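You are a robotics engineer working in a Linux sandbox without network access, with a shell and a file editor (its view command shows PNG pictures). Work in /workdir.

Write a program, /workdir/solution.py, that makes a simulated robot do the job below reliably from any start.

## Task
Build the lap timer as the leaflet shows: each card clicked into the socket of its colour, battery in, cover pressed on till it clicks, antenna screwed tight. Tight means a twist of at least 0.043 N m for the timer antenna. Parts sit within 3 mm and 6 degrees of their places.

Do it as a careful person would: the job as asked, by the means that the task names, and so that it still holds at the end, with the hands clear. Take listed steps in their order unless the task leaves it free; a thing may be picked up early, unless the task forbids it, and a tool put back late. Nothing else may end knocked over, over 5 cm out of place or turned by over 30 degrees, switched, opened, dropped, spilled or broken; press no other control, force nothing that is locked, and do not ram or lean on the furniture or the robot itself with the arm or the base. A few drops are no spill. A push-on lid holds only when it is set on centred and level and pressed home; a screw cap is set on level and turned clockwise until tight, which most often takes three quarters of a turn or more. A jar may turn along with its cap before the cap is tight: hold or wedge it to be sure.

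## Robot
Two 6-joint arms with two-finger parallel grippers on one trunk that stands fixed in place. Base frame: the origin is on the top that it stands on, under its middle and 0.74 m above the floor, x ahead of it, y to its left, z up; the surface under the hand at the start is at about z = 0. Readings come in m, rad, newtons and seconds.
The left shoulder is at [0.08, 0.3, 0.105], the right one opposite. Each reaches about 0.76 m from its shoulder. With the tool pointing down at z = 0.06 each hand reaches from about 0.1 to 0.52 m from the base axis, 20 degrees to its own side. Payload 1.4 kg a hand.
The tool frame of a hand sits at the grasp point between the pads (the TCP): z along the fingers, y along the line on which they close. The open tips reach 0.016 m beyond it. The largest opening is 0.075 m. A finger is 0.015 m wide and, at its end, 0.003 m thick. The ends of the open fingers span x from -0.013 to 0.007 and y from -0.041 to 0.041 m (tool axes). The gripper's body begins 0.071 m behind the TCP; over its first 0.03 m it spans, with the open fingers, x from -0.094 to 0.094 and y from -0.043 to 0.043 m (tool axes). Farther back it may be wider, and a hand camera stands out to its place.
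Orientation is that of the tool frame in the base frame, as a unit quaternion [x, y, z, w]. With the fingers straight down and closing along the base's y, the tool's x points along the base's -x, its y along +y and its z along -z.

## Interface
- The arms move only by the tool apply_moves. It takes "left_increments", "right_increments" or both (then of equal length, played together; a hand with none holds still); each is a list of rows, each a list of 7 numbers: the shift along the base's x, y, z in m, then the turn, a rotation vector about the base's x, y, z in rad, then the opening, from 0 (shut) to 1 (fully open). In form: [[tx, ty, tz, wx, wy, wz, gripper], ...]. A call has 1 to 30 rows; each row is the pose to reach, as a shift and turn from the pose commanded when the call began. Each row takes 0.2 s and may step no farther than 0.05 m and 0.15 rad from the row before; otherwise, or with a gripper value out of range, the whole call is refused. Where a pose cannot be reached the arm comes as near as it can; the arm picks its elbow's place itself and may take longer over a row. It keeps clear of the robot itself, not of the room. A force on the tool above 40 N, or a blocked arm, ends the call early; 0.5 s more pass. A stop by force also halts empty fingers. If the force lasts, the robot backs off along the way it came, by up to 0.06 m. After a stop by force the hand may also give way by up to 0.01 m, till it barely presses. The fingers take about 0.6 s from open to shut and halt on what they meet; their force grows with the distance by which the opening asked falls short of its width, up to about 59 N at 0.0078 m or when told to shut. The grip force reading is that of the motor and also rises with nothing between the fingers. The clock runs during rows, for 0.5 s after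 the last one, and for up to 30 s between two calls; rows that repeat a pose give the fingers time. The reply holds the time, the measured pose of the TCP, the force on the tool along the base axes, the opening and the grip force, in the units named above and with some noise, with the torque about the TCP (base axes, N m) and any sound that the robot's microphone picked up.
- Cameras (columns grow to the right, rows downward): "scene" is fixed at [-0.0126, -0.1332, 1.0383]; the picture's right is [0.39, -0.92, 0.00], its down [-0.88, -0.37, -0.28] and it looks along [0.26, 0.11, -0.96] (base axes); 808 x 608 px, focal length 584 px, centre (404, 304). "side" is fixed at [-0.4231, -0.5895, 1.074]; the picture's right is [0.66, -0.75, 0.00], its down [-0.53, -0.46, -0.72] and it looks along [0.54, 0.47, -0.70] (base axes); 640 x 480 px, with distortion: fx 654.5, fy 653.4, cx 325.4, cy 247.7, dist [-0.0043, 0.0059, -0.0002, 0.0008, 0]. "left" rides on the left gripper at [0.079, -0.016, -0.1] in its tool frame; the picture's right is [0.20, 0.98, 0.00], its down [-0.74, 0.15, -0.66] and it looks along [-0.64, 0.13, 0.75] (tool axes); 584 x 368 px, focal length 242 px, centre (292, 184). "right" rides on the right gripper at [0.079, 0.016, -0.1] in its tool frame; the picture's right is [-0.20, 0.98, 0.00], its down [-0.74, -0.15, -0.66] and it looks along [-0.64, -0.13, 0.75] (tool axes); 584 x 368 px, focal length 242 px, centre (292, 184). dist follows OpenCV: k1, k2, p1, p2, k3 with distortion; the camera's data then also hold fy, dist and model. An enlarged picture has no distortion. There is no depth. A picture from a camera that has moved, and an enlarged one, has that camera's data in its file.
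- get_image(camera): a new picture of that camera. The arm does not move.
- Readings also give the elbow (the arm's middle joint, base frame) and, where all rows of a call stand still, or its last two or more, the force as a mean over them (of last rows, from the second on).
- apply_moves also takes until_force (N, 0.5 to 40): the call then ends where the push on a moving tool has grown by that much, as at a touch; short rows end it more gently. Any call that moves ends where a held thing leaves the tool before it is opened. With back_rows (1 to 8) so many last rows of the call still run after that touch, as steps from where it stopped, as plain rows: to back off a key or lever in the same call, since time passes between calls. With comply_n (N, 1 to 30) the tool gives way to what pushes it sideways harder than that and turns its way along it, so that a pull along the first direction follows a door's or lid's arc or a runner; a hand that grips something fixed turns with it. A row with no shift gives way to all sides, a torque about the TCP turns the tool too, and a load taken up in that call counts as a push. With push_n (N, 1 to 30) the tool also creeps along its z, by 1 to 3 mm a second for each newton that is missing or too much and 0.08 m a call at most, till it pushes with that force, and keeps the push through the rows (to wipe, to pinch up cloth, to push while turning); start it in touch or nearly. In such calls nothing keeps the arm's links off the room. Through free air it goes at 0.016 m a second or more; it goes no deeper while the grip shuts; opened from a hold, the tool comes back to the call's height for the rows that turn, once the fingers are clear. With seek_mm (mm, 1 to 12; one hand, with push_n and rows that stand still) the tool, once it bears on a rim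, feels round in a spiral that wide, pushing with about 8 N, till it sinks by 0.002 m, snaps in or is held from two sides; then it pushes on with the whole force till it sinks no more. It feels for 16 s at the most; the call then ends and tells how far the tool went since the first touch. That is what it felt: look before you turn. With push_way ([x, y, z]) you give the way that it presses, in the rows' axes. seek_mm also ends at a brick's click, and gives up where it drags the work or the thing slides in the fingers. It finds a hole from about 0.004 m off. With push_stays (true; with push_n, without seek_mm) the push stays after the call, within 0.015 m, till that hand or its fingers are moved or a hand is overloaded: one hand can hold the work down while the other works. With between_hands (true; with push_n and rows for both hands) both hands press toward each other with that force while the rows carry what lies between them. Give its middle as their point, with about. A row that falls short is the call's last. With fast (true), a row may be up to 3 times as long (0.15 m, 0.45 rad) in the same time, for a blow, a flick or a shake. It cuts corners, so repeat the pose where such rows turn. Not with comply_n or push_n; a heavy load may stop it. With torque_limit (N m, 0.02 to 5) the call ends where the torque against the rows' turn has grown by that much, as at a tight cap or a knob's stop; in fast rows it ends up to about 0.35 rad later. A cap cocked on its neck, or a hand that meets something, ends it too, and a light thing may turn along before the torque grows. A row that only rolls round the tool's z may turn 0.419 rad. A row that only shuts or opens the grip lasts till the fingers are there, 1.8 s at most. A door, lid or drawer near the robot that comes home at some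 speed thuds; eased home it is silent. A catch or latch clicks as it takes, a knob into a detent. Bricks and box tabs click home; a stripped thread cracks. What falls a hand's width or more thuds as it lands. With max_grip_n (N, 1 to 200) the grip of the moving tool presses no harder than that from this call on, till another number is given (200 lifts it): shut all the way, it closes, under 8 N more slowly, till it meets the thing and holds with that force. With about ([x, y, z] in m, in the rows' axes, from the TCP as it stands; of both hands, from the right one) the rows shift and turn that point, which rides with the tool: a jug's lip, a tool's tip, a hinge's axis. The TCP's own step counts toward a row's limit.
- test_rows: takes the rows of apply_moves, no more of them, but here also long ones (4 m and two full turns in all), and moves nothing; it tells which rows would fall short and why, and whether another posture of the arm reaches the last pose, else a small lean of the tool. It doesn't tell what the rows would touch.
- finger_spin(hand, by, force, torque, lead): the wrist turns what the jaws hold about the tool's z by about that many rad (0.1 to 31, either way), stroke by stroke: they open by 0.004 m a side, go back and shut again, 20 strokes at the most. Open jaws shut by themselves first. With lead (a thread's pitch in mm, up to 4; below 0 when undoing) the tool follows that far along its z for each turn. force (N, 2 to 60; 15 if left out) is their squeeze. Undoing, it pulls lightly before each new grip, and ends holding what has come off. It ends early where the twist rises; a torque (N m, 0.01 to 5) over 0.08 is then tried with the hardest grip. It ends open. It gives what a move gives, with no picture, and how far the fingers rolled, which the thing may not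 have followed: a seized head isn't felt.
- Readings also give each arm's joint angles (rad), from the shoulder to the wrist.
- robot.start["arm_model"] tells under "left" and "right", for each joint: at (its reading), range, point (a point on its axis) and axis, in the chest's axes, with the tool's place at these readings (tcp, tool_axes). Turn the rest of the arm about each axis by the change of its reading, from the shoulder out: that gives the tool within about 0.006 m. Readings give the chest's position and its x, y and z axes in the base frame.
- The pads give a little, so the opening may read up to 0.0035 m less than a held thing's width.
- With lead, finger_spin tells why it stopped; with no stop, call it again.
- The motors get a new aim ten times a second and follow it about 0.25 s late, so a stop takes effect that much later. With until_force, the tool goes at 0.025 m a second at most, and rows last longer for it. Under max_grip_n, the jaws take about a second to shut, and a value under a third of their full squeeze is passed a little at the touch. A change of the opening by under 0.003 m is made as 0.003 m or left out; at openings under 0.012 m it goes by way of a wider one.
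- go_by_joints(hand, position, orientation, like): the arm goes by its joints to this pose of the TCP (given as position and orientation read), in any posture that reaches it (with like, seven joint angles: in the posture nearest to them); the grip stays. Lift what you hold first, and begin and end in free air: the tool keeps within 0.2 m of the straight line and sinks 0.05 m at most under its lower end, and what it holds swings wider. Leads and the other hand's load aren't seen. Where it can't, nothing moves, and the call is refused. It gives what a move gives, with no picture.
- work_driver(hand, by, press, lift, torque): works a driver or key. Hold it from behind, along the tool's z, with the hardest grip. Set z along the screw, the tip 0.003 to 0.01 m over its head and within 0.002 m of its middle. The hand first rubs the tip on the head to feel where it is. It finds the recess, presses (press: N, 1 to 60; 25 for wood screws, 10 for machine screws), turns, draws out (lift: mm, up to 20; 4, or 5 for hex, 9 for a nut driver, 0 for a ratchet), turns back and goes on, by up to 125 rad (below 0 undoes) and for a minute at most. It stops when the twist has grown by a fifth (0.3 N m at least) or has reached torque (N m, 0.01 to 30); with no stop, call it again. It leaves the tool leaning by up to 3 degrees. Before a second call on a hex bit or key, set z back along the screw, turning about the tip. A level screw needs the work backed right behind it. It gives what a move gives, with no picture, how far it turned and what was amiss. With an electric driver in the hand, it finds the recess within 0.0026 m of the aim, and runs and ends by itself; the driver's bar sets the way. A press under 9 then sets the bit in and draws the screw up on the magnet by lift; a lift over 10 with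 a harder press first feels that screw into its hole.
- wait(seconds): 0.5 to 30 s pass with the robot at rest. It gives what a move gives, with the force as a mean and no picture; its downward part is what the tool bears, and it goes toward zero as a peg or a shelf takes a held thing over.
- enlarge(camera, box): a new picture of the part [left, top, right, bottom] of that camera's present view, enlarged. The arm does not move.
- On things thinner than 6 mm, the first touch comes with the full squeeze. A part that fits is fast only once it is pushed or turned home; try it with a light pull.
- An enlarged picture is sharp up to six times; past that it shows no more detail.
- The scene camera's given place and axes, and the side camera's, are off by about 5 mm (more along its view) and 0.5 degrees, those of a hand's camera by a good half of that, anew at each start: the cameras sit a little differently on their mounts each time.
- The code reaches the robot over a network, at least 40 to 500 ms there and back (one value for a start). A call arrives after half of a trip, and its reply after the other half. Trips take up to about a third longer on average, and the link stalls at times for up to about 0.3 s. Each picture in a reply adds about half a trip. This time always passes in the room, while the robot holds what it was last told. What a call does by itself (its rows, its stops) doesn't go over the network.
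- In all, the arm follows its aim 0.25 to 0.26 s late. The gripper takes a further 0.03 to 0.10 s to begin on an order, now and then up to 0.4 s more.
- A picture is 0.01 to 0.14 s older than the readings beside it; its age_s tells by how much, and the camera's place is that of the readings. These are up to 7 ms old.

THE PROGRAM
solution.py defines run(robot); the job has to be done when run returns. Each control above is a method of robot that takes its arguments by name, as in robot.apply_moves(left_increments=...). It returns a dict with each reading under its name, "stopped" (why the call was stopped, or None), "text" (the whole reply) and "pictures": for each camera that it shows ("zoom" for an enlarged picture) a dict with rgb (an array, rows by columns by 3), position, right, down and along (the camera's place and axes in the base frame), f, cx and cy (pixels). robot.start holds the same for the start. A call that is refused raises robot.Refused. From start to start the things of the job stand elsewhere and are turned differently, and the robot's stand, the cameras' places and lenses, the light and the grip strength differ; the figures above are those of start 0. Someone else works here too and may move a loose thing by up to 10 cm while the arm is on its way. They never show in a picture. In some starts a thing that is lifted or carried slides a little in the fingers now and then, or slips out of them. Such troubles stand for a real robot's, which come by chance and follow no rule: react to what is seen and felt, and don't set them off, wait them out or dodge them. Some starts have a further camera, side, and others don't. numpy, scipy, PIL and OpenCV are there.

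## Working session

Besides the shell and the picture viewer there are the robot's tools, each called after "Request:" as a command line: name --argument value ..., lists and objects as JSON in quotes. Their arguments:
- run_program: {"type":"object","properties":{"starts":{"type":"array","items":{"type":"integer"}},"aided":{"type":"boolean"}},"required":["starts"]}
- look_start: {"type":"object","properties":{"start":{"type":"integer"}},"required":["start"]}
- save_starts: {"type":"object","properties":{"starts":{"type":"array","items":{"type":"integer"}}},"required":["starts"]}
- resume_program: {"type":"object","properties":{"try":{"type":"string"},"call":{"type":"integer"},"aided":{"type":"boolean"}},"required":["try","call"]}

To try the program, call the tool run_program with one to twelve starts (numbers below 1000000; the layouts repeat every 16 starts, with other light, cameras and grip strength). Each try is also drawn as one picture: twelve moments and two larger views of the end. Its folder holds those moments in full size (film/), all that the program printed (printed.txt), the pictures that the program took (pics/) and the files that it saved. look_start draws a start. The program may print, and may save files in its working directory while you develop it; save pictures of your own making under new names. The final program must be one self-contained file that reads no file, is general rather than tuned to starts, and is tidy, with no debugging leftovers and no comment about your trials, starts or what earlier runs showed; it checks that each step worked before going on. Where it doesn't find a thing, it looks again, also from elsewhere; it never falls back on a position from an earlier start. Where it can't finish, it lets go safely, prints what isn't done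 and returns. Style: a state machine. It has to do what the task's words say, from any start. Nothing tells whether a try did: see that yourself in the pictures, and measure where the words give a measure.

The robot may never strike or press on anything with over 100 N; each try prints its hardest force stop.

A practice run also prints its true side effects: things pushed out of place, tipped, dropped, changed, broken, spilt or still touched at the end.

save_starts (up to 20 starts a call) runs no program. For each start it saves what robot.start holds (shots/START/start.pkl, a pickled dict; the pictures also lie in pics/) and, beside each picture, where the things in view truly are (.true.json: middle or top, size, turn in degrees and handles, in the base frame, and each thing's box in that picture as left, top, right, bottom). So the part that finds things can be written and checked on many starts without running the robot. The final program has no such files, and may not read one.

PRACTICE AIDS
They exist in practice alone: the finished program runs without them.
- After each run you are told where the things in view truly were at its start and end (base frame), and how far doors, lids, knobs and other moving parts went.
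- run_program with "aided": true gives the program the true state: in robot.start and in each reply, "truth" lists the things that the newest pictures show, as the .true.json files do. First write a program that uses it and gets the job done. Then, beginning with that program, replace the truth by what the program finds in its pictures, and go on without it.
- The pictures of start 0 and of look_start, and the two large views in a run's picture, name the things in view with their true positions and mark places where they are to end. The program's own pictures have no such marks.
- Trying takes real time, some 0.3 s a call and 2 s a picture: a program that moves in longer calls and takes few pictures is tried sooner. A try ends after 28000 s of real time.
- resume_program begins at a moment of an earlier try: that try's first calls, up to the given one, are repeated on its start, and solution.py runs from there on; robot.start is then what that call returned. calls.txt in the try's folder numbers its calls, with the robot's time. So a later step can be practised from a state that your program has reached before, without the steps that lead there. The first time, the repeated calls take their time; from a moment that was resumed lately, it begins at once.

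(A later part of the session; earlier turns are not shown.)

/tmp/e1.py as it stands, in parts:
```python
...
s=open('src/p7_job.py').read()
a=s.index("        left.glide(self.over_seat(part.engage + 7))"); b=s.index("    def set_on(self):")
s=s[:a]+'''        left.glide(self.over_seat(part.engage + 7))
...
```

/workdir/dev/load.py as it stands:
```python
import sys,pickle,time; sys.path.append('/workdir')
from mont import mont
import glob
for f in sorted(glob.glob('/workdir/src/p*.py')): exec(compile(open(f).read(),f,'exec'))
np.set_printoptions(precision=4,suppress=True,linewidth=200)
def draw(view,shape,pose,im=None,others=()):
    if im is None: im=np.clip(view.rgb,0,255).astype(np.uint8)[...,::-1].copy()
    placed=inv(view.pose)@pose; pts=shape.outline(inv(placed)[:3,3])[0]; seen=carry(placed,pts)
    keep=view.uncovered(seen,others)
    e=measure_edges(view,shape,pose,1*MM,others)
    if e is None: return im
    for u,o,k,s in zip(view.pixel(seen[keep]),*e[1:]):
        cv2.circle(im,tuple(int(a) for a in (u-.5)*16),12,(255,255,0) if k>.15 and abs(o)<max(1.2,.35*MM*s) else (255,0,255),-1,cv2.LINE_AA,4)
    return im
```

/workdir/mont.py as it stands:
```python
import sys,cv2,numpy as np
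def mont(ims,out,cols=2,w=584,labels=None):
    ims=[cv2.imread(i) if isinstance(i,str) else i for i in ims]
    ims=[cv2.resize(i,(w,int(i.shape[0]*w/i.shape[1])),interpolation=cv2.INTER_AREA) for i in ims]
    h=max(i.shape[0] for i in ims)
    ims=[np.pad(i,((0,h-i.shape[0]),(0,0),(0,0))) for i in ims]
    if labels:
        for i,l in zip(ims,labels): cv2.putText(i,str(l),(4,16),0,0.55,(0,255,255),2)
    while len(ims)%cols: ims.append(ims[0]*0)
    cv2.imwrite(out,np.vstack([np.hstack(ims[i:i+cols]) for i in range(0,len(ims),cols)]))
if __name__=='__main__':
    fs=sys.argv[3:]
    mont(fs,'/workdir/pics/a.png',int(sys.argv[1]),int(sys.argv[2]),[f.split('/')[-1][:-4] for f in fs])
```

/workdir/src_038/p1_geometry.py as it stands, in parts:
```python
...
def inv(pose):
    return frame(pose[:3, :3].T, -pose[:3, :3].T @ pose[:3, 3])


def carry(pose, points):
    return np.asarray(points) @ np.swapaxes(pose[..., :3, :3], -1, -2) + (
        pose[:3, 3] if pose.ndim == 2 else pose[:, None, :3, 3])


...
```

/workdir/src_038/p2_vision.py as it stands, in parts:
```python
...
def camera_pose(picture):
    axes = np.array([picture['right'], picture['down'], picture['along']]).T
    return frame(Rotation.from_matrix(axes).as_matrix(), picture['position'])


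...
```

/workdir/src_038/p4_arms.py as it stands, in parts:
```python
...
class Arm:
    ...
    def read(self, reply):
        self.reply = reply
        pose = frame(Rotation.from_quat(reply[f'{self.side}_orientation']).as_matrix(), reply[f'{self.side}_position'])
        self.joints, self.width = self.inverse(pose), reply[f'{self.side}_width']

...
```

Request:
run_program --starts '[160,161,163,164,166,167,169,170,171,172,174,175]'

```text
start 160: the program ran to its end; ended at 1206 s after 612 calls; force stops 0; side effects: none; picture: runs/040_start160/film.png
truly, at the start (base frame, m): timer battery middle [0.121, -0.086, 0.011], turned -23.0 degrees; red receiver card middle [0.483, 0.148, 0.006], turned 73.0 degrees; yellow receiver card middle [0.321, -0.065, 0.006], turned -164.0 degrees; green receiver card middle [0.352, 0.17, 0.006], turned -78.0 degrees; blue receiver card middle [0.416, 0.297, 0.006], turned -104.0 degrees; white controller card middle [0.258, -0.033, 0.006], turned -81.0 degrees; timer cover middle [0.426, -0.189, 0.019], turned 151.0 degrees; timer antenna middle [0.412, 0.232, 0.045], turned -90.0 degrees; black thumb nut middle [0.325, -0.306, 0.11], turned -90.0 degrees; propeller guard middle [0.325, -0.388, 0.111], turned -90.0 degrees; spinner nut middle [0.325, -0.388, 0.086], turned -90.0 degrees; broken red propeller middle [0.334, -0.382, 0.071], turned -145.0 degrees; black thumb nut middle [0.325, -0.47, 0.11], turned -90.0 degrees; card holder middle [0.412, 0.136, 0.007], turned -90.0 degrees; lap timer leaflet middle [0.628, 0.122, 0.133], turned -91.0 degrees; thrust rig leaflet middle [0.624, -0.52, 0.133], turned -90.0 degrees
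truly, at the end (base frame, m): timer battery middle [0.295, 0.066, 0.024], turned 90.0 degrees; red receiver card middle [0.295, 0.208, 0.032], turned -91.0 degrees; yellow receiver card middle [0.295, 0.183, 0.032], turned -90.0 degrees; green receiver card middle [0.295, 0.156, 0.032], turned -90.0 degrees; blue receiver card middle [0.295, 0.13, 0.032], turned -90.0 degrees; white controller card middle [0.295, 0.104, 0.032], turned -91.0 degrees; timer cover middle [0.295, 0.132, 0.037], turned 90.0 degrees; timer antenna middle [0.295, 0.251, 0.063], turned 22.0 degrees; black thumb nut middle [0.325, -0.47, 0.11], turned -90.0 degrees; propeller guard middle [0.325, -0.388, 0.111], turned -90.0 degrees; spinner nut middle [0.325, -0.388, 0.086], turned -90.0 degrees; broken red propeller middle [0.334, -0.382, 0.071], turned -145.0 degrees; black thumb nut middle [0.325, -0.306, 0.11], turned -90.0 degrees; green test propeller middle [0.272, -0.695, 0.023], turned -90.0 degrees; propeller peg middle [0.272, -0.695, 0.013], turned -90.0 degrees; scrap tray middle [0.39, -0.71, 0.015], turned -90.0 degrees
Trying again, as the left hand is blocked.
Trying again, as there is no steady view of the battery.
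Trying again, as there is no steady view of the battery.
The lap timer is built.

start 161: the program ran to its end; ended at 1002 s after 524 calls; force stops 0; side effects: none; picture: runs/040_start161/film.png
truly, at the start (base frame, m): timer battery middle [0.118, -0.034, 0.011], turned -147.0 degrees; red receiver card middle [0.261, -0.032, 0.006], turned -121.0 degrees; yellow receiver card middle [0.261, 0.324, 0.006], turned -47.0 degrees; green receiver card middle [0.392, -0.07, 0.006], turned 77.0 degrees; blue receiver card middle [0.244, -0.094, 0.006], turned 176.0 degrees; white controller card middle [0.247, 0.063, 0.009], turned 0.0 degrees; timer cover middle [0.355, -0.215, 0.019], turned 78.0 degrees; timer antenna middle [0.325, 0.235, 0.045], turned -94.0 degrees; black thumb nut middle [0.225, -0.306, 0.11], turned -90.0 degrees; propeller guard middle [0.225, -0.388, 0.111], turned -90.0 degrees; broken red propeller middle [0.234, -0.382, 0.071], turned -145.0 degrees; spinner nut middle [0.225, -0.388, 0.086], turned -90.0 degrees; card holder middle [0.319, 0.139, 0.007], turned -94.0 degrees; black thumb nut middle [0.225, -0.47, 0.11], turned -90.0 degrees; thrust rig leaflet middle [0.524, -0.52, 0.133], turned -90.0 degrees; lap timer leaflet middle [0.524, 0.05, 0.133], turned -90.0 degrees
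truly, at the end (base frame, m): timer battery middle [0.195, 0.065, 0.024], turned 90.0 degrees; red receiver card middle [0.195, 0.208, 0.032], turned -91.0 degrees; yellow receiver card middle [0.195, 0.182, 0.032], turned -90.0 degrees; blue receiver card middle [0.195, 0.13, 0.032], turned -90.0 degrees; white controller card middle [0.195, 0.104, 0.032], turned -90.0 degrees; timer cover middle [0.195, 0.132, 0.037], turned 90.0 degrees; timer antenna middle [0.195, 0.251, 0.063], turned -166.0 degrees; black thumb nut middle [0.225, -0.47, 0.11], turned -90.0 degrees; propeller guard middle [0.225, -0.388, 0.111], turned -90.0 degrees; spinner nut middle [0.225, -0.388, 0.086], turned -90.0 degrees; broken red propeller middle [0.234, -0.382, 0.071], turned -145.0 degrees; black thumb nut middle [0.225, -0.306, 0.11], turned -90.0 degrees; green test propeller middle [0.172, -0.695, 0.023], turned -90.0 degrees; propeller peg middle [0.172, -0.695, 0.013], turned -90.0 degrees; thrust rig leaflet middle [0.524, -0.52, 0.133], turned -90.0 degrees; scrap tray middle [0.29, -0.71, 0.015], turned -90.0 degrees
The lap timer is built.

start 163: the program ran to its end; ended at 1287 s after 597 calls; force stops 0; side effects: none; picture: runs/040_start163/film.png
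truly, at the start (base frame, m): timer battery middle [0.143, -0.039, 0.011], turned 80.0 degrees; red receiver card middle [0.354, 0.147, 0.006], turned 87.0 degrees; yellow receiver card middle [0.254, 0.461, 0.006], turned 6.0 degrees; green receiver card middle [0.344, 0.224, 0.012], turned 3.0 degrees; blue receiver card middle [0.044, 0.17, 0.006], turned 171.0 degrees; white controller card middle [0.381, 0.486, 0.006], turned 156.0 degrees; timer cover middle [0.322, 0.076, 0.019], turned -6.0 degrees; timer antenna middle [0.372, 0.397, 0.045], turned -89.0 degrees; card holder middle [0.374, 0.301, 0.007], turned -89.0 degrees; black thumb nut middle [0.275, -0.32, 0.11], turned -90.0 degrees; propeller guard middle [0.275, -0.238, 0.111], turned -90.0 degrees; spinner nut middle [0.275, -0.238, 0.086], turned -90.0 degrees; broken red propeller middle [0.284, -0.232, 0.071], turned -145.0 degrees; black thumb nut middle [0.275, -0.156, 0.11], turned -90.0 degrees; thrust rig leaflet middle [0.574, -0.37, 0.133], turned -90.0 degrees; lap timer leaflet middle [0.574, 0.2, 0.133], turned -90.0 degrees
truly, at the end (base frame, m): timer battery middle [0.245, 0.216, 0.024], turned 90.0 degrees; red receiver card middle [0.245, 0.358, 0.032], turned -90.0 degrees; yellow receiver card middle [0.245, 0.332, 0.032], turned -90.0 degrees; green receiver card middle [0.245, 0.306, 0.032], turned 90.0 degrees; blue receiver card middle [0.245, 0.28, 0.032], turned -90.0 degrees; white controller card middle [0.245, 0.254, 0.032], turned -90.0 degrees; timer cover middle [0.245, 0.282, 0.037], turned -90.0 degrees; timer antenna middle [0.245, 0.401, 0.063], turned 163.0 degrees; black thumb nut middle [0.275, -0.32, 0.11], turned -90.0 degrees; green test propeller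 middle [0.222, -0.545, 0.023], turned -90.0 degrees; propeller peg middle [0.222, -0.545, 0.013], turned -90.0 degrees; propeller guard middle [0.275, -0.238, 0.111], turned -90.0 degrees; spinner nut middle [0.275, -0.238, 0.086], turned -90.0 degrees; broken red propeller middle [0.284, -0.232, 0.071], turned -145.0 degrees; scrap tray middle [0.34, -0.56, 0.015], turned -90.0 degrees; black thumb nut middle [0.275, -0.156, 0.11], turned -90.0 degrees
Trying again, as the battery stands on the rim of its bay.
Trying again, as the cover slipped from the left hand.
Trying again, as the cover did not go home.
The lap timer is built.

start 164: the program ran to its end; ended at 934 s after 478 calls; force stops 0; side effects: none; picture: runs/040_start164/film.png
truly, at the start (base frame, m): timer battery middle [0.164, 0.064, 0.011], turned 97.0 degrees; red receiver card middle [0.15, -0.002, 0.006], turned -23.0 degrees; yellow receiver card middle [0.442, -0.291, 0.006], turned -69.0 degrees; green receiver card middle [0.364, -0.118, 0.006], turned -153.0 degrees; blue receiver card middle [0.114, -0.147, 0.006], turned 47.0 degrees; white controller card middle [0.368, 0.007, 0.006], turned 105.0 degrees; timer cover middle [0.415, -0.19, 0.019], turned -3.0 degrees; timer antenna middle [0.417, 0.259, 0.045], turned -94.0 degrees; black thumb nut middle [0.325, -0.306, 0.11], turned -90.0 degrees; propeller guard middle [0.325, -0.388, 0.111], turned -90.0 degrees; spinner nut middle [0.325, -0.388, 0.086], turned -90.0 degrees; broken red propeller middle [0.334, -0.382, 0.071], turned -145.0 degrees; card holder middle [0.411, 0.164, 0.007], turned -94.0 degrees; lap timer leaflet middle [0.579, 0.101, 0.133], turned -85.0 degrees; thrust rig leaflet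 middle [0.624, -0.52, 0.133], turned -90.0 degrees; scrap tray middle [0.39, -0.71, 0.015], turned -90.0 degrees
truly, at the end (base frame, m): timer battery middle [0.295, 0.066, 0.024], turned 89.0 degrees; red receiver card middle [0.295, 0.208, 0.032], turned -90.0 degrees; yellow receiver card middle [0.295, 0.182, 0.032], turned -90.0 degrees; green receiver card middle [0.295, 0.156, 0.032], turned -90.0 degrees; blue receiver card middle [0.295, 0.13, 0.032], turned -90.0 degrees; white controller card middle [0.295, 0.104, 0.032], turned -90.0 degrees; timer cover middle [0.295, 0.132, 0.037], turned 90.0 degrees; timer antenna middle [0.295, 0.251, 0.063], turned 15.0 degrees; black thumb nut middle [0.325, -0.47, 0.11], turned -90.0 degrees; propeller guard middle [0.325, -0.388, 0.111], turned -90.0 degrees; spinner nut middle [0.325, -0.388, 0.086], turned -90.0 degrees; broken red propeller middle [0.334, -0.382, 0.071], turned -145.0 degrees; black thumb nut middle [0.325, -0.306, 0.11], turned -90.0 degrees; green test propeller middle [0.272, -0.695, 0.023], turned -90.0 degrees; propeller peg middle [0.272, -0.695, 0.013], turned -90.0 degrees; scrap tray middle [0.39, -0.71, 0.015], turned -90.0 degrees
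The lap timer is built.

start 166: the program ran to its end; ended at 1179 s after 602 calls; force stops 0; side effects: none; picture: runs/040_start166/film.png
truly, at the start (base frame, m): timer battery middle [0.121, -0.177, 0.011], turned 25.0 degrees; red receiver card middle [0.16, 0.091, 0.006], turned -106.0 degrees; yellow receiver card middle [0.488, -0.033, 0.006], turned 43.0 degrees; green receiver card middle [0.48, 0.236, 0.006], turned -8.0 degrees; blue receiver card middle [0.481, 0.055, 0.006], turned 134.0 degrees; white controller card middle [0.36, 0.289, 0.006], turned -86.0 degrees; timer cover middle [0.418, -0.165, 0.019], turned -131.0 degrees; timer antenna middle [0.412, 0.232, 0.045], turned -90.0 degrees; black thumb nut middle [0.325, -0.306, 0.11], turned -90.0 degrees; propeller guard middle [0.325, -0.388, 0.111], turned -90.0 degrees; spinner nut middle [0.325, -0.388, 0.086], turned -90.0 degrees; broken red propeller middle [0.334, -0.382, 0.071], turned -145.0 degrees; black thumb nut middle [0.325, -0.47, 0.11], turned -90.0 degrees; card holder middle [0.412, 0.136, 0.007], turned -90.0 degrees; thrust rig leaflet middle [0.624, -0.52, 0.133], turned -90.0 degrees; lap timer leaflet middle [0.628, 0.048, 0.133], turned -89.0 degrees
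truly, at the end (base frame, m): timer battery middle [0.295, 0.066, 0.024], turned -91.0 degrees; red receiver card middle [0.295, 0.208, 0.032], turned -90.0 degrees; yellow receiver card middle [0.295, 0.181, 0.032], turned -90.0 degrees; green receiver card middle [0.295, 0.156, 0.032], turned -90.0 degrees; blue receiver card middle [0.295, 0.13, 0.032], turned -90.0 degrees; white controller card middle [0.295, 0.104, 0.032], turned -90.0 degrees; timer cover middle [0.295, 0.132, 0.037], turned -90.0 degrees; timer antenna middle [0.295, 0.251, 0.063], turned 158.0 degrees; black thumb nut middle [0.325, -0.47, 0.11], turned -90.0 degrees; propeller guard middle [0.325, -0.388, 0.111], turned -90.0 degrees; spinner nut middle [0.325, -0.388, 0.086], turned -90.0 degrees; broken red propeller middle [0.334, -0.382, 0.071], turned -145.0 degrees; black thumb nut middle [0.325, -0.306, 0.11], turned -90.0 degrees; green test propeller middle [0.272, -0.695, 0.023], turned -90.0 degrees; propeller peg middle [0.272, -0.695, 0.013], turned -90.0 degrees; scrap tray middle [0.39, -0.71, 0.015], turned -90.0 degrees
Trying again, as the left hand is blocked.
The lap timer is built.

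start 167: the program ran to its end; ended at 1142 s after 390 calls; force stops 0; side effects: none; picture: runs/040_start167/film.png
truly, at the start (base frame, m): timer battery middle [0.114, 0.003, 0.011], turned 45.0 degrees; red receiver card middle [0.271, -0.011, 0.006], turned -53.0 degrees; yellow receiver card middle [0.427, 0.144, 0.006], turned -67.0 degrees; green receiver card middle [0.191, 0.308, 0.008], turned 169.0 degrees; blue receiver card middle [0.398, -0.007, 0.006], turned -65.0 degrees; white controller card middle [0.394, 0.057, 0.006], turned 178.0 degrees; timer cover middle [0.238, 0.095, 0.019], turned -7.0 degrees; timer antenna middle [0.344, 0.393, 0.045], turned -72.0 degrees; card holder middle [0.374, 0.301, 0.007], turned -72.0 degrees; black thumb nut middle [0.275, -0.32, 0.11], turned -90.0 degrees; propeller guard middle [0.275, -0.238, 0.111], turned -90.0 degrees; spinner nut middle [0.275, -0.238, 0.086], turned -90.0 degrees; broken red propeller middle [0.284, -0.232, 0.071], turned -145.0 degrees; black thumb nut middle [0.275, -0.156, 0.11], turned -90.0 degrees; thrust rig leaflet middle [0.574, -0.37, 0.133], turned -90.0 degrees; lap timer leaflet middle [0.572, 0.158, 0.133], turned -93.0 degrees
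truly, at the end (base frame, m): timer battery middle [0.114, 0.003, 0.011], turned 45.0 degrees; red receiver card middle [0.245, 0.358, 0.032], turned -90.0 degrees; yellow receiver card middle [0.245, 0.332, 0.032], turned -90.0 degrees; green receiver card middle [0.246, 0.231, 0.033], turned 78.0 degrees; blue receiver card middle [0.398, -0.007, 0.006], turned -65.0 degrees; white controller card middle [0.394, 0.057, 0.006], turned 178.0 degrees; timer cover middle [0.238, 0.095, 0.019], turned -7.0 degrees; timer antenna middle [0.344, 0.393, 0.045], turned -72.0 degrees; black thumb nut middle [0.275, -0.32, 0.11], turned -90.0 degrees; green test propeller middle [0.222, -0.545, 0.023], turned -90.0 degrees; propeller guard middle [0.275, -0.238, 0.111], turned -90.0 degrees; spinner nut middle [0.275, -0.238, 0.086], turned -90.0 degrees; broken red propeller middle [0.284, -0.232, 0.071], turned -145.0 degrees; scrap tray middle [0.34, -0.56, 0.015], turned -90.0 degrees; card holder middle [0.374, 0.301, 0.007], turned -72.0 degrees; black thumb nut middle [0.275, -0.156, 0.11], turned -90.0 degrees
Trying again, as the left arm was stopped: stopped in row 8 (left hand): the held thing left the tool; the commanded pose is now the measured one.
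Trying again, as the green card slipped from the left hand.
Trying again, as the green card is not in sight.
Trying again, as the green card is not in sight.
Trying again, as no hand can get at the green card.
Not fitted: green card, blue card, white card, battery, cover, antenna.

start 169: the program ran to its end; ended at 1165 s after 528 calls; force stops 0; side effects: none; picture: runs/040_start169/film.png
truly, at the start (base frame, m): timer battery middle [0.309, -0.232, 0.011], turned 170.0 degrees; red receiver card middle [0.374, 0.144, 0.006], turned -20.0 degrees; yellow receiver card middle [0.259, -0.075, 0.006], turned 114.0 degrees; green receiver card middle [0.334, -0.093, 0.006], turned -4.0 degrees; blue receiver card middle [0.315, 0.011, 0.006], turned 159.0 degrees; white controller card middle [0.178, 0.004, 0.01], turned -90.0 degrees; timer cover middle [0.298, -0.158, 0.019], turned 0.0 degrees; timer antenna middle [0.303, 0.261, 0.045], turned -89.0 degrees; black thumb nut middle [0.225, -0.306, 0.11], turned -90.0 degrees; propeller guard middle [0.225, -0.388, 0.111], turned -90.0 degrees; spinner nut middle [0.225, -0.388, 0.086], turned -90.0 degrees; card holder middle [0.305, 0.165, 0.007], turned -89.0 degrees; black thumb nut middle [0.225, -0.47, 0.11], turned -90.0 degrees; thrust rig leaflet middle [0.524, -0.52, 0.133], turned -90.0 degrees; lap timer leaflet middle [0.53, 0.057, 0.133], turned -90.0 degrees; scrap tray middle [0.29, -0.71, 0.015], turned -90.0 degrees
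truly, at the end (base frame, m): timer battery middle [0.195, 0.066, 0.024], turned -91.0 degrees; red receiver card middle [0.195, 0.208, 0.032], turned -90.0 degrees; yellow receiver card middle [0.195, 0.182, 0.032], turned -90.0 degrees; green receiver card middle [0.195, 0.156, 0.032], turned -90.0 degrees; blue receiver card middle [0.195, 0.13, 0.032], turned -90.0 degrees; white controller card middle [0.195, 0.104, 0.032], turned -90.0 degrees; timer cover middle [0.195, 0.132, 0.037], turned -90.0 degrees; timer antenna middle [0.195, 0.251, 0.063], turned -80.0 degrees; black thumb nut middle [0.225, -0.47, 0.11], turned -90.0 degrees; propeller guard middle [0.225, -0.388, 0.111], turned -90.0 degrees; spinner nut middle [0.225, -0.388, 0.086], turned -90.0 degrees; broken red propeller middle [0.234, -0.382, 0.071], turned -145.0 degrees; black thumb nut middle [0.225, -0.306, 0.11], turned -90.0 degrees; green test propeller middle [0.172, -0.695, 0.023], turned -90.0 degrees; propeller peg middle [0.172, -0.695, 0.013], turned -90.0 degrees; scrap tray middle [0.29, -0.71, 0.015], turned -90.0 degrees
Trying again, as the cover slipped from the left hand.
The lap timer is built.

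start 170: the program ran to its end; ended at 1609 s after 713 calls; force stops 0; side effects: none; picture: runs/040_start170/film.png
truly, at the start (base frame, m): timer battery middle [0.152, -0.071, 0.011], turned 101.0 degrees; red receiver card middle [0.339, 0.298, 0.006], turned 87.0 degrees; yellow receiver card middle [0.24, -0.061, 0.006], turned -49.0 degrees; green receiver card middle [0.183, 0.344, 0.006], turned -102.0 degrees; blue receiver card middle [0.355, -0.041, 0.006], turned -133.0 degrees; white controller card middle [0.275, 0.163, 0.008], turned 172.0 degrees; timer cover middle [0.306, -0.184, 0.019], turned 12.0 degrees; timer antenna middle [0.325, 0.231, 0.045], turned -98.0 degrees; black thumb nut middle [0.225, -0.306, 0.11], turned -90.0 degrees; propeller guard middle [0.225, -0.388, 0.111], turned -90.0 degrees; broken red propeller middle [0.234, -0.382, 0.071], turned -145.0 degrees; spinner nut middle [0.225, -0.388, 0.086], turned -90.0 degrees; card holder middle [0.312, 0.136, 0.007], turned -98.0 degrees; black thumb nut middle [0.225, -0.47, 0.11], turned -90.0 degrees; thrust rig leaflet middle [0.524, -0.52, 0.133], turned -90.0 degrees; lap timer leaflet middle [0.532, 0.053, 0.133], turned -91.0 degrees
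truly, at the end (base frame, m): timer battery middle [0.195, 0.066, 0.024], turned 89.0 degrees; red receiver card middle [0.195, 0.208, 0.032], turned -91.0 degrees; yellow receiver card middle [0.195, 0.182, 0.032], turned -90.0 degrees; green receiver card middle [0.195, 0.156, 0.032], turned -90.0 degrees; blue receiver card middle [0.195, 0.13, 0.032], turned -90.0 degrees; white controller card middle [0.195, 0.104, 0.032], turned -90.0 degrees; timer cover middle [0.195, 0.132, 0.037], turned -90.0 degrees; timer antenna middle [0.195, 0.251, 0.063], turned -89.0 degrees; black thumb nut middle [0.225, -0.47, 0.11], turned -90.0 degrees; propeller guard middle [0.225, -0.388, 0.111], turned -90.0 degrees; spinner nut middle [0.225, -0.388, 0.086], turned -90.0 degrees; broken red propeller middle [0.234, -0.382, 0.071], turned -145.0 degrees; black thumb nut middle [0.225, -0.306, 0.11], turned -90.0 degrees; green test propeller middle [0.172, -0.695, 0.023], turned -90.0 degrees; propeller peg middle [0.172, -0.695, 0.013], turned -90.0 degrees; scrap tray middle [0.29, -0.71, 0.015], turned -90.0 degrees
Trying again, as the yellow card slipped from the left hand.
Trying again, as no hand can get at the yellow card.
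Trying again, as no hand can get at the yellow card.
Trying again, as the green card slipped from the right hand.
Trying again, as the cover slipped from the left hand.
The lap timer is built.

start 171: the program ran to its end; ended at 1092 s after 508 calls; force stops 0; side effects: none; picture: runs/040_start171/film.png
truly, at the start (base frame, m): timer battery middle [0.136, -0.029, 0.011], turned -123.0 degrees; red receiver card middle [0.299, 0.337, 0.006], turned 173.0 degrees; yellow receiver card middle [0.391, 0.299, 0.006], turned 81.0 degrees; green receiver card middle [0.323, -0.066, 0.006], turned -90.0 degrees; blue receiver card middle [0.259, 0.275, 0.006], turned -109.0 degrees; white controller card middle [0.393, 0.023, 0.006], turned -3.0 degrees; timer cover middle [0.161, -0.133, 0.019], turned -18.0 degrees; timer antenna middle [0.312, 0.232, 0.045], turned -90.0 degrees; black thumb nut middle [0.225, -0.306, 0.11], turned -90.0 degrees; propeller guard middle [0.225, -0.388, 0.111], turned -90.0 degrees; broken red propeller middle [0.234, -0.382, 0.071], turned -145.0 degrees; spinner nut middle [0.225, -0.388, 0.086], turned -90.0 degrees; card holder middle [0.312, 0.136, 0.007], turned -90.0 degrees; black thumb nut middle [0.225, -0.47, 0.11], turned -90.0 degrees; thrust rig leaflet middle [0.524, -0.52, 0.133], turned -90.0 degrees; lap timer leaflet middle [0.524, 0.05, 0.133], turned -90.0 degrees
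truly, at the end (base frame, m): timer battery middle [0.195, 0.065, 0.024], turned -90.0 degrees; red receiver card middle [0.195, 0.208, 0.032], turned -91.0 degrees; yellow receiver card middle [0.195, 0.182, 0.032], turned -91.0 degrees; green receiver card middle [0.195, 0.156, 0.032], turned -90.0 degrees; blue receiver card middle [0.195, 0.13, 0.032], turned -90.0 degrees; white controller card middle [0.195, 0.104, 0.032], turned -90.0 degrees; timer cover middle [0.195, 0.132, 0.037], turned -90.0 degrees; timer antenna middle [0.195, 0.251, 0.063], turned -99.0 degrees; black thumb nut middle [0.225, -0.47, 0.11], turned -90.0 degrees; propeller guard middle [0.225, -0.388, 0.111], turned -90.0 degrees; spinner nut middle [0.225, -0.388, 0.086], turned -90.0 degrees; broken red propeller middle [0.234, -0.382, 0.071], turned -145.0 degrees; black thumb nut middle [0.225, -0.306, 0.11], turned -90.0 degrees; green test propeller middle [0.172, -0.695, 0.023], turned -90.0 degrees; propeller peg middle [0.172, -0.695, 0.013], turned -90.0 degrees; thrust rig leaflet middle [0.524, -0.52, 0.133], turned -90.0 degrees
The lap timer is built.

start 172: the program ran to its end; ended at 1005 s after 478 calls; force stops 0; side effects: none; picture: runs/040_start172/film.png
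truly, at the start (base frame, m): timer battery middle [0.286, -0.131, 0.011], turned 85.0 degrees; red receiver card middle [0.209, 0.1, 0.006], turned 45.0 degrees; yellow receiver card middle [0.128, 0.077, 0.006], turned 27.0 degrees; green receiver card middle [0.372, 0.264, 0.006], turned -17.0 degrees; blue receiver card middle [0.401, -0.001, 0.006], turned 158.0 degrees; white controller card middle [0.266, -0.044, 0.006], turned -77.0 degrees; timer cover middle [0.412, -0.23, 0.019], turned 165.0 degrees; timer antenna middle [0.424, 0.269, 0.045], turned -102.0 degrees; black thumb nut middle [0.325, -0.306, 0.11], turned -90.0 degrees; propeller guard middle [0.325, -0.388, 0.111], turned -90.0 degrees; spinner nut middle [0.325, -0.388, 0.086], turned -90.0 degrees; broken red propeller middle [0.334, -0.382, 0.071], turned -145.0 degrees; card holder middle [0.404, 0.175, 0.007], turned -102.0 degrees; black thumb nut middle [0.325, -0.47, 0.11], turned -90.0 degrees; lap timer leaflet middle [0.595, 0.101, 0.133], turned -87.0 degrees; thrust rig leaflet middle [0.624, -0.52, 0.133], turned -90.0 degrees
truly, at the end (base frame, m): timer battery middle [0.296, 0.065, 0.024], turned 90.0 degrees; red receiver card middle [0.295, 0.208, 0.032], turned -90.0 degrees; yellow receiver card middle [0.295, 0.182, 0.032], turned -90.0 degrees; green receiver card middle [0.295, 0.156, 0.032], turned -89.0 degrees; blue receiver card middle [0.295, 0.13, 0.032], turned -90.0 degrees; white controller card middle [0.295, 0.104, 0.032], turned -90.0 degrees; timer cover middle [0.295, 0.132, 0.037], turned -90.0 degrees; timer antenna middle [0.295, 0.251, 0.063], turned -5.0 degrees; black thumb nut middle [0.325, -0.47, 0.11], turned -90.0 degrees; propeller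 guard middle [0.325, -0.388, 0.111], turned -90.0 degrees; spinner nut middle [0.325, -0.388, 0.086], turned -90.0 degrees; broken red propeller middle [0.334, -0.382, 0.071], turned -145.0 degrees; black thumb nut middle [0.325, -0.306, 0.11], turned -90.0 degrees; green test propeller middle [0.272, -0.695, 0.023], turned -90.0 degrees; propeller peg middle [0.272, -0.695, 0.013], turned -90.0 degrees; scrap tray middle [0.39, -0.71, 0.015], turned -90.0 degrees
The lap timer is built.

start 174: the program ran to its end; ended at 1181 s after 532 calls; force stops 0; side effects: none; picture: runs/040_start174/film.png
truly, at the start (base frame, m): timer battery middle [0.374, 0.066, 0.011], turned 164.0 degrees; red receiver card middle [0.268, 0.412, 0.006], turned 55.0 degrees; yellow receiver card middle [0.384, 0.18, 0.008], turned -174.0 degrees; green receiver card middle [0.447, 0.035, 0.006], turned -28.0 degrees; blue receiver card middle [0.328, 0.459, 0.006], turned -73.0 degrees; white controller card middle [0.28, 0.025, 0.006], turned -13.0 degrees; timer cover middle [0.47, -0.157, 0.019], turned -94.0 degrees; timer antenna middle [0.442, 0.332, 0.045], turned -96.0 degrees; propeller guard middle [0.325, -0.288, 0.111], turned -90.0 degrees; spinner nut middle [0.325, -0.288, 0.086], turned -90.0 degrees; broken red propeller middle [0.334, -0.282, 0.071], turned -145.0 degrees; black thumb nut middle [0.325, -0.37, 0.11], turned -90.0 degrees; black thumb nut middle [0.325, -0.206, 0.11], turned -90.0 degrees; card holder middle [0.432, 0.237, 0.007], turned -96.0 degrees; thrust rig leaflet middle [0.624, -0.42, 0.133], turned -90.0 degrees; lap timer leaflet middle [0.634, 0.15, 0.133], turned -91.0 degrees
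truly, at the end (base frame, m): timer battery middle [0.295, 0.166, 0.024], turned 89.0 degrees; red receiver card middle [0.295, 0.308, 0.032], turned -90.0 degrees; yellow receiver card middle [0.295, 0.281, 0.032], turned -90.0 degrees; green receiver card middle [0.295, 0.256, 0.032], turned -91.0 degrees; blue receiver card middle [0.295, 0.23, 0.032], turned -90.0 degrees; white controller card middle [0.295, 0.204, 0.032], turned -90.0 degrees; timer cover middle [0.295, 0.232, 0.037], turned -90.0 degrees; timer antenna middle [0.295, 0.351, 0.063], turned 14.0 degrees; black thumb nut middle [0.325, -0.37, 0.11], turned -90.0 degrees; propeller guard middle [0.325, -0.288, 0.111], turned -90.0 degrees; spinner nut middle [0.325, -0.288, 0.086], turned -90.0 degrees; broken red propeller middle [0.334, -0.282, 0.071], turned -145.0 degrees; green test propeller middle [0.272, -0.595, 0.023], turned -90.0 degrees; propeller peg middle [0.272, -0.595, 0.013], turned -90.0 degrees; black thumb nut middle [0.325, -0.206, 0.11], turned -90.0 degrees; scrap tray middle [0.39, -0.61, 0.015], turned -90.0 degrees
The lap timer is built.

start 175: the program ran to its end; ended at 1127 s after 529 calls; force stops 0; side effects: none; picture: runs/040_start175/film.png
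truly, at the start (base frame, m): timer battery middle [0.354, 0.024, 0.011], turned -36.0 degrees; red receiver card middle [0.428, 0.123, 0.006], turned 94.0 degrees; yellow receiver card middle [0.438, 0.206, 0.006], turned 116.0 degrees; green receiver card middle [0.151, 0.193, 0.006], turned -155.0 degrees; blue receiver card middle [0.353, 0.442, 0.006], turned -144.0 degrees; white controller card middle [0.273, 0.11, 0.006], turned -72.0 degrees; timer cover middle [0.128, -0.006, 0.019], turned 85.0 degrees; timer antenna middle [0.336, 0.362, 0.045], turned -94.0 degrees; black thumb nut middle [0.275, -0.32, 0.11], turned -90.0 degrees; card holder middle [0.33, 0.266, 0.007], turned -94.0 degrees; propeller guard middle [0.275, -0.238, 0.111], turned -90.0 degrees; broken red propeller middle [0.284, -0.232, 0.071], turned -145.0 degrees; black thumb nut middle [0.275, -0.156, 0.11], turned -90.0 degrees; thrust rig leaflet middle [0.574, -0.37, 0.133], turned -90.0 degrees; lap timer leaflet middle [0.584, 0.167, 0.133], turned -90.0 degrees; scrap tray middle [0.34, -0.56, 0.015], turned -90.0 degrees
truly, at the end (base frame, m): timer battery middle [0.245, 0.215, 0.024], turned -91.0 degrees; red receiver card middle [0.245, 0.358, 0.032], turned -90.0 degrees; yellow receiver card middle [0.245, 0.332, 0.032], turned -90.0 degrees; green receiver card middle [0.245, 0.306, 0.032], turned -90.0 degrees; blue receiver card middle [0.245, 0.28, 0.032], turned -90.0 degrees; white controller card middle [0.245, 0.254, 0.032], turned -90.0 degrees; timer cover middle [0.245, 0.282, 0.037], turned 90.0 degrees; timer antenna middle [0.245, 0.401, 0.063], turned 172.0 degrees; black thumb nut middle [0.275, -0.32, 0.11], turned -90.0 degrees; green test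 propeller middle [0.222, -0.545, 0.023], turned -90.0 degrees; propeller guard middle [0.275, -0.238, 0.111], turned -90.0 degrees; propeller peg middle [0.222, -0.545, 0.013], turned -90.0 degrees; broken red propeller middle [0.284, -0.232, 0.071], turned -145.0 degrees; scrap tray middle [0.34, -0.56, 0.015], turned -90.0 degrees; black thumb nut middle [0.275, -0.156, 0.11], turned -90.0 degrees; card holder middle [0.33, 0.266, 0.007], turned -94.0 degrees
The lap timer is built.
```

```bash
cd /workdir; ls runs/040_start167 runs/040_start167/film; ls runs/040_start167/pics | wc -l; ls runs/040_start167/pics | tail -60 | tr '\n' ' '; grep -n "left the tool" runs/040_start167/calls.txt | cut -c1-200; sed -n 1,5p runs/040_start167/calls.txt | cut -c1-200; cmp solution.py final_040.py && echo same
```

```text
runs/040_start167:
calls.txt
film
film.png
pics
printed.txt
solution.py

runs/040_start167/film:
00_0s.png
01_35s.png
02_71s.png
03_121s.png
04_177s.png
05_251s.png
06_388s.png
07_546s.png
08_727s.png
09_853s.png
10_1012s.png
11_1142s.png
410
397_zoom.json 397_zoom.png 398_zoom.json 398_zoom.png 399_zoom.json 399_zoom.png 400_zoom.json 400_zoom.png 401_zoom.json 401_zoom.png 404_zoom.json 404_zoom.png 405_zoom.json 405_zoom.png 406_zoom.json 406_zoom.png 407_zoom.json 407_zoom.png 411_zoom.json 411_zoom.png 414_zoom.json 414_zoom.png 415_zoom.json 415_zoom.png 416_zoom.json 416_zoom.png 417_zoom.json 417_zoom.png 418_zoom.json 418_zoom.png 421_zoom.json 421_zoom.png 422_zoom.json 422_zoom.png 423_zoom.json 423_zoom.png 424_zoom.json 424_zoom.png 428_zoom.json 428_zoom.png 431_zoom.json 431_zoom.png 432_zoom.json 432_zoom.png 433_zoom.json 433_zoom.png 434_zoom.json 434_zoom.png 435_zoom.json 435_zoom.png 438_zoom.json 438_zoom.png 439_zoom.json 439_zoom.png 440_zoom.json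 440_zoom.png 441_zoom.json 441_zoom.png 445_zoom.json 445_zoom.png 1 3.5 s apply_moves
2 6.4 s apply_moves
3 6.8 s enlarge
4 7.4 s enlarge
5 8.0 s enlarge
same
```

View /workdir/runs/040_start167/film.png

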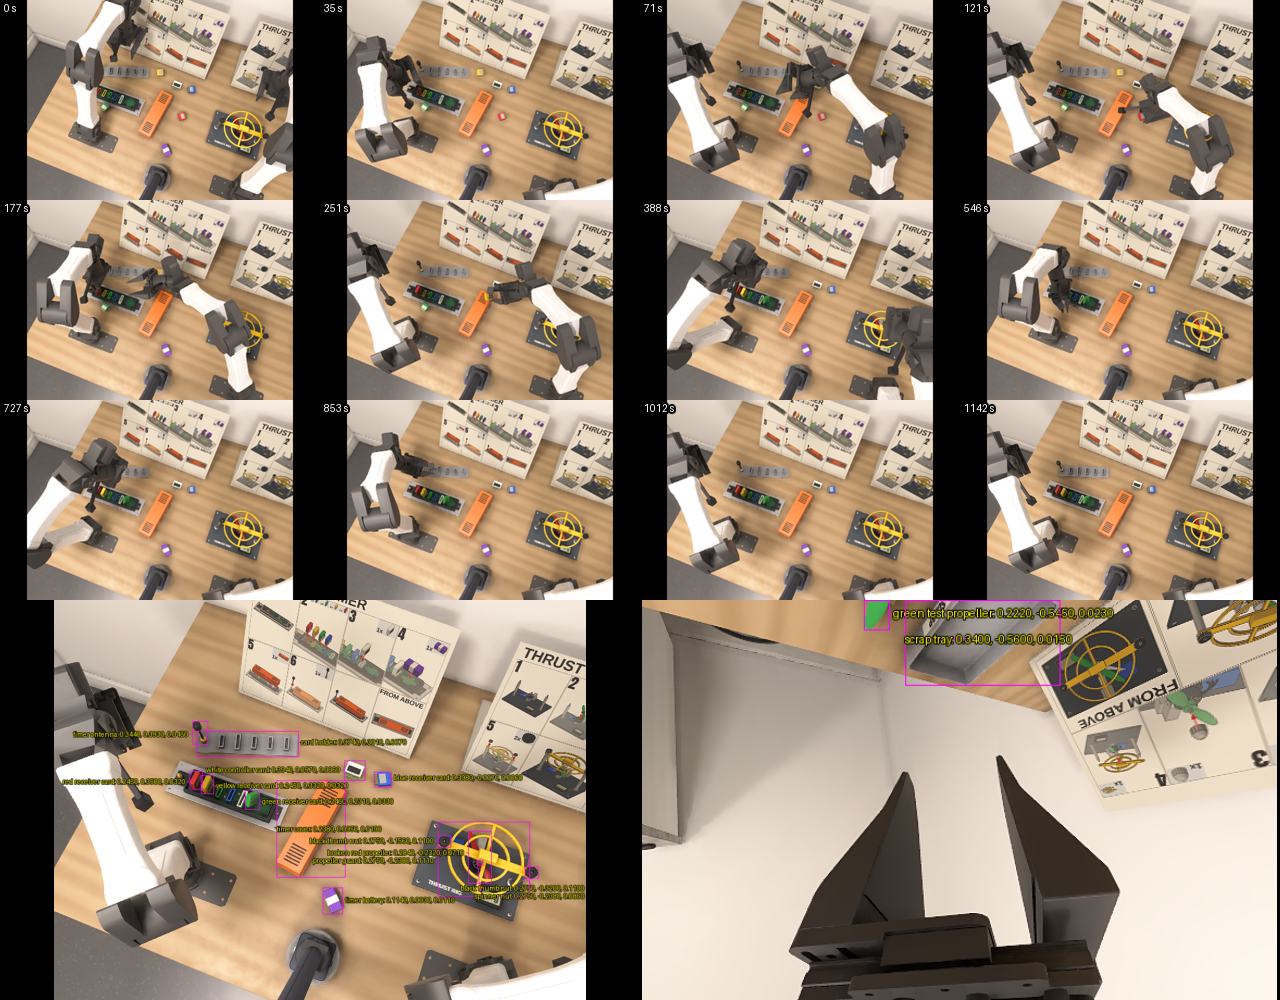

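```bash
cd /workdir; cat > dev/t3.py <<'E'
exec(open('/workdir/dev/load.py').read())
import json
run=sys.argv[1]; P=np.array([float(a) for a in sys.argv[2:5]]); lo=int(sys.argv[5])
rows=[]
for f in sorted(glob.glob(run+'/pics/*.json')):
    n=int(f.split('/')[-1][:3])
    if n<lo: continue
    d=json.load(open(f)); cam=camera_pose(d); s=carry(inv(cam),P[None])[0]
    im=cv2.imread(f[:-5]+'.png'); h,w=im.shape[:2]
    px=d['f']*s[:2]/s[2]+(d['cx'],d['cy'])
    if s[2]>0 and 20<px[0]<w-20 and 20<px[1]<h-20: rows.append((n,round(d['f']/s[2]/1000,1),round(s[2],2),px.round()))
print(len(rows)); print([(n,sc,z) for n,sc,z,_ in rows])
E
OMP_NUM_THREADS=1 python3 dev/t3.py runs/040_start167 .246 .231 .033 150 2>&1 | sed 's/np.float64//g' | cut -c1-3000; cat runs/040_start167/pics/445_zoom.json | head -c 600; awk 'NR>140 && NR<200' runs/040_start167/calls.txt | awk '{printf "%s:%s:%s ", $1,$2,substr($4,1,3)}'
```

```text
110
[(205, (0.7), (1.06)), (230, (0.7), (1.06)), (231, (4.4), (1.06)), (232, (4.4), (1.06)), (233, (4.4), (1.06)), (235, (0.5), (1.1)), (238, (0.7), (1.06)), (239, (4.4), (1.06)), (240, (4.4), (1.06)), (242, (4.4), (1.06)), (243, (0.5), (1.1)), (244, (3.3), (1.1)), (245, (3.3), (1.1)), (246, (3.3), (1.1)), (250, (1.1), (0.22)), (252, (6.1), (0.22)), (253, (6.5), (0.22)), (257, (1.4), (0.17)), (258, (5.6), (0.17)), (259, (6.7), (0.17)), (260, (5.9), (0.17)), (263, (1.5), (0.16)), (265, (5.8), (0.16)), (266, (6.2), (0.16)), (269, (0.7), (0.33)), (274, (0.9), (0.26)), (275, (5.5), (0.26)), (277, (5.6), (0.26)), (280, (1.4), (0.17)), (282, (7.1), (0.17)), (283, (8.1), (0.17)), (286, (1.0), (0.23)), (287, (6.2), (0.23)), (288, (6.1), (0.23)), (304, (0.7), (0.33)), (305, (4.4), (0.33)), (314, (0.7), (1.06)), (315, (4.4), (1.06)), (316, (4.4), (1.06)), (317, (4.4), (1.06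)), (318, (0.5), (1.1)), (321, (0.7), (1.06)), (322, (4.4), (1.06)), (324, (4.4), (1.06)), (325, (4.4), (1.06)), (326, (0.5), (1.1)), (327, (3.3), (1.1)), (328, (3.3), (1.1)), (329, (3.3), (1.1)), (333, (1.7), (0.14)), (335, (6.2), (0.14)), (336, (7.3), (0.14)), (338, (1.2), (0.2)), (339, (6.2), (0.2)), (340, (6.6), (0.2)), (341, (6.8), (0.2)), (344, (1.3), (0.19)), (346, (6.3), (0.19)), (347, (6.8), (0.19)), (349, (1.3), (0.18)), (351, (0.8), (0.3)), (353, (4.8), (0.3)), (354, (4.8), (0.3)), (355, (4.8), (0.3)), (357, (1.1), (0.22)), (360, (6.6), (0.22)), (363, (1.6), (0.15)), (365, (5.2), (0.15)), (366, (6.3), (0.15)), (373, (0.6), (0.43)), (375, (0.6), (0.38)), (380, (0.7), (1.06)), (381, (4.4), (1.06)), (382, (4.4), (1.06)), (383, (4.4), (1.06)), (384, (0.5), (1.1)), (387, (0.7), (1.06)), (388, (4.4), (1.06)), (389, (4.4), (1.06)), (390, (4.4), (1.06)), (394, (5.1), (0.17)), (397, (0.7), (1.06)), (398, (4.4), (1.06)), (399, (4.4), (1.06)), (400, (4.4), (1.06)), (401, (0.5), (1.1)), (404, (0.7), (1.06)), (405, (4.4), (1.06)), (406, (4.4), (1.06)), (407, (4.4), (1.06)), (411, (6.9), (0.15)), (414, (0.7), (1.06)), (415, (4.4), (1.06)), (416, (4.4), (1.06)), (417, (4.4), (1.06)), (418, (0.5), (1.1)), (421, (0.7), (1.06)), (422, (4.4), (1.06)), (423, (4.4), (1.06)), (424, (4.4), (1.06)), (431, (0.7), (1.06)), (432, (4.4), (1.06)), (433, (4.4), (1.06)), (434, (4.4), (1.06)), (435, (0.5), (1.1)), (438, (0.7), (1.06)), (439, (4.4), (1.06)), (440, (4.4), (1.06)), (441, (4.4), (1.06)), (445, (7.0), (0.14))]
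{"position": [0.2642, 0.166, 0.1719], "right": [-0.9752, -0.2166, -0.0457], "down": [-0.171, 0.6059, 0.7769], "along": [-0.1406, 0.7655, -0.6279], "f": 977.2, "cx": 267.7, "cy": 521.7, "age_s": 0.045}141:260.8:app 142:263.3:app 143:264.8:app 144:266.9:app 145:268.4:app 146:268.8:enl 147:273.1:app 148:276.7:app 149:282.3:app 150:282.7:enl 151:284.4:app 152:286.1:app 153:286.4:enl 154:287.3:enl 155:290.0:app 156:291.1:app 157:292.1:app 158:293.2:app 159:294.4:app 160:295.4:app 161:297.3:app 162:300.2:app 163:302.3:app 164:303.4:go_ 165:304.9:app 166:306.8:app 167:307.2:enl 168:308.0:enl 169:313.8:app 170:319.1:app 171:319.5:enl 172:321.6:tes 173:324.7:app 174:325.1:enl 175:327.3:tes 176:329.1:app 177:330.4:app 178:331.5:app 179:332.6:app 180:333.7:app 181:334.8:app 182:336.0:app 183:337.1:app 184:338.2:app 185:339.3:app 186:341.9:app 187:343.9:app 188:344.2:enl 189:347.9:app 190:350.0:go_ 191:351.5:app 192:352.6:go_ 193:355.1:app 194:355.4:enl 195:356.8:enl 196:362.5:enl 197:368.1:enl 198:373.8:enl 199:377.6:app 
```

```bash
cd /workdir; python3 - <<'E'
import cv2,sys
from mont import mont
mont([cv2.imread(f'runs/040_start167/pics/{n}_zoom.png') for n in (230,231,232,233,244,245,252,259,282,340,394,411)],'pics/a.png',4,400)
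E
```

```text
(no output)
```

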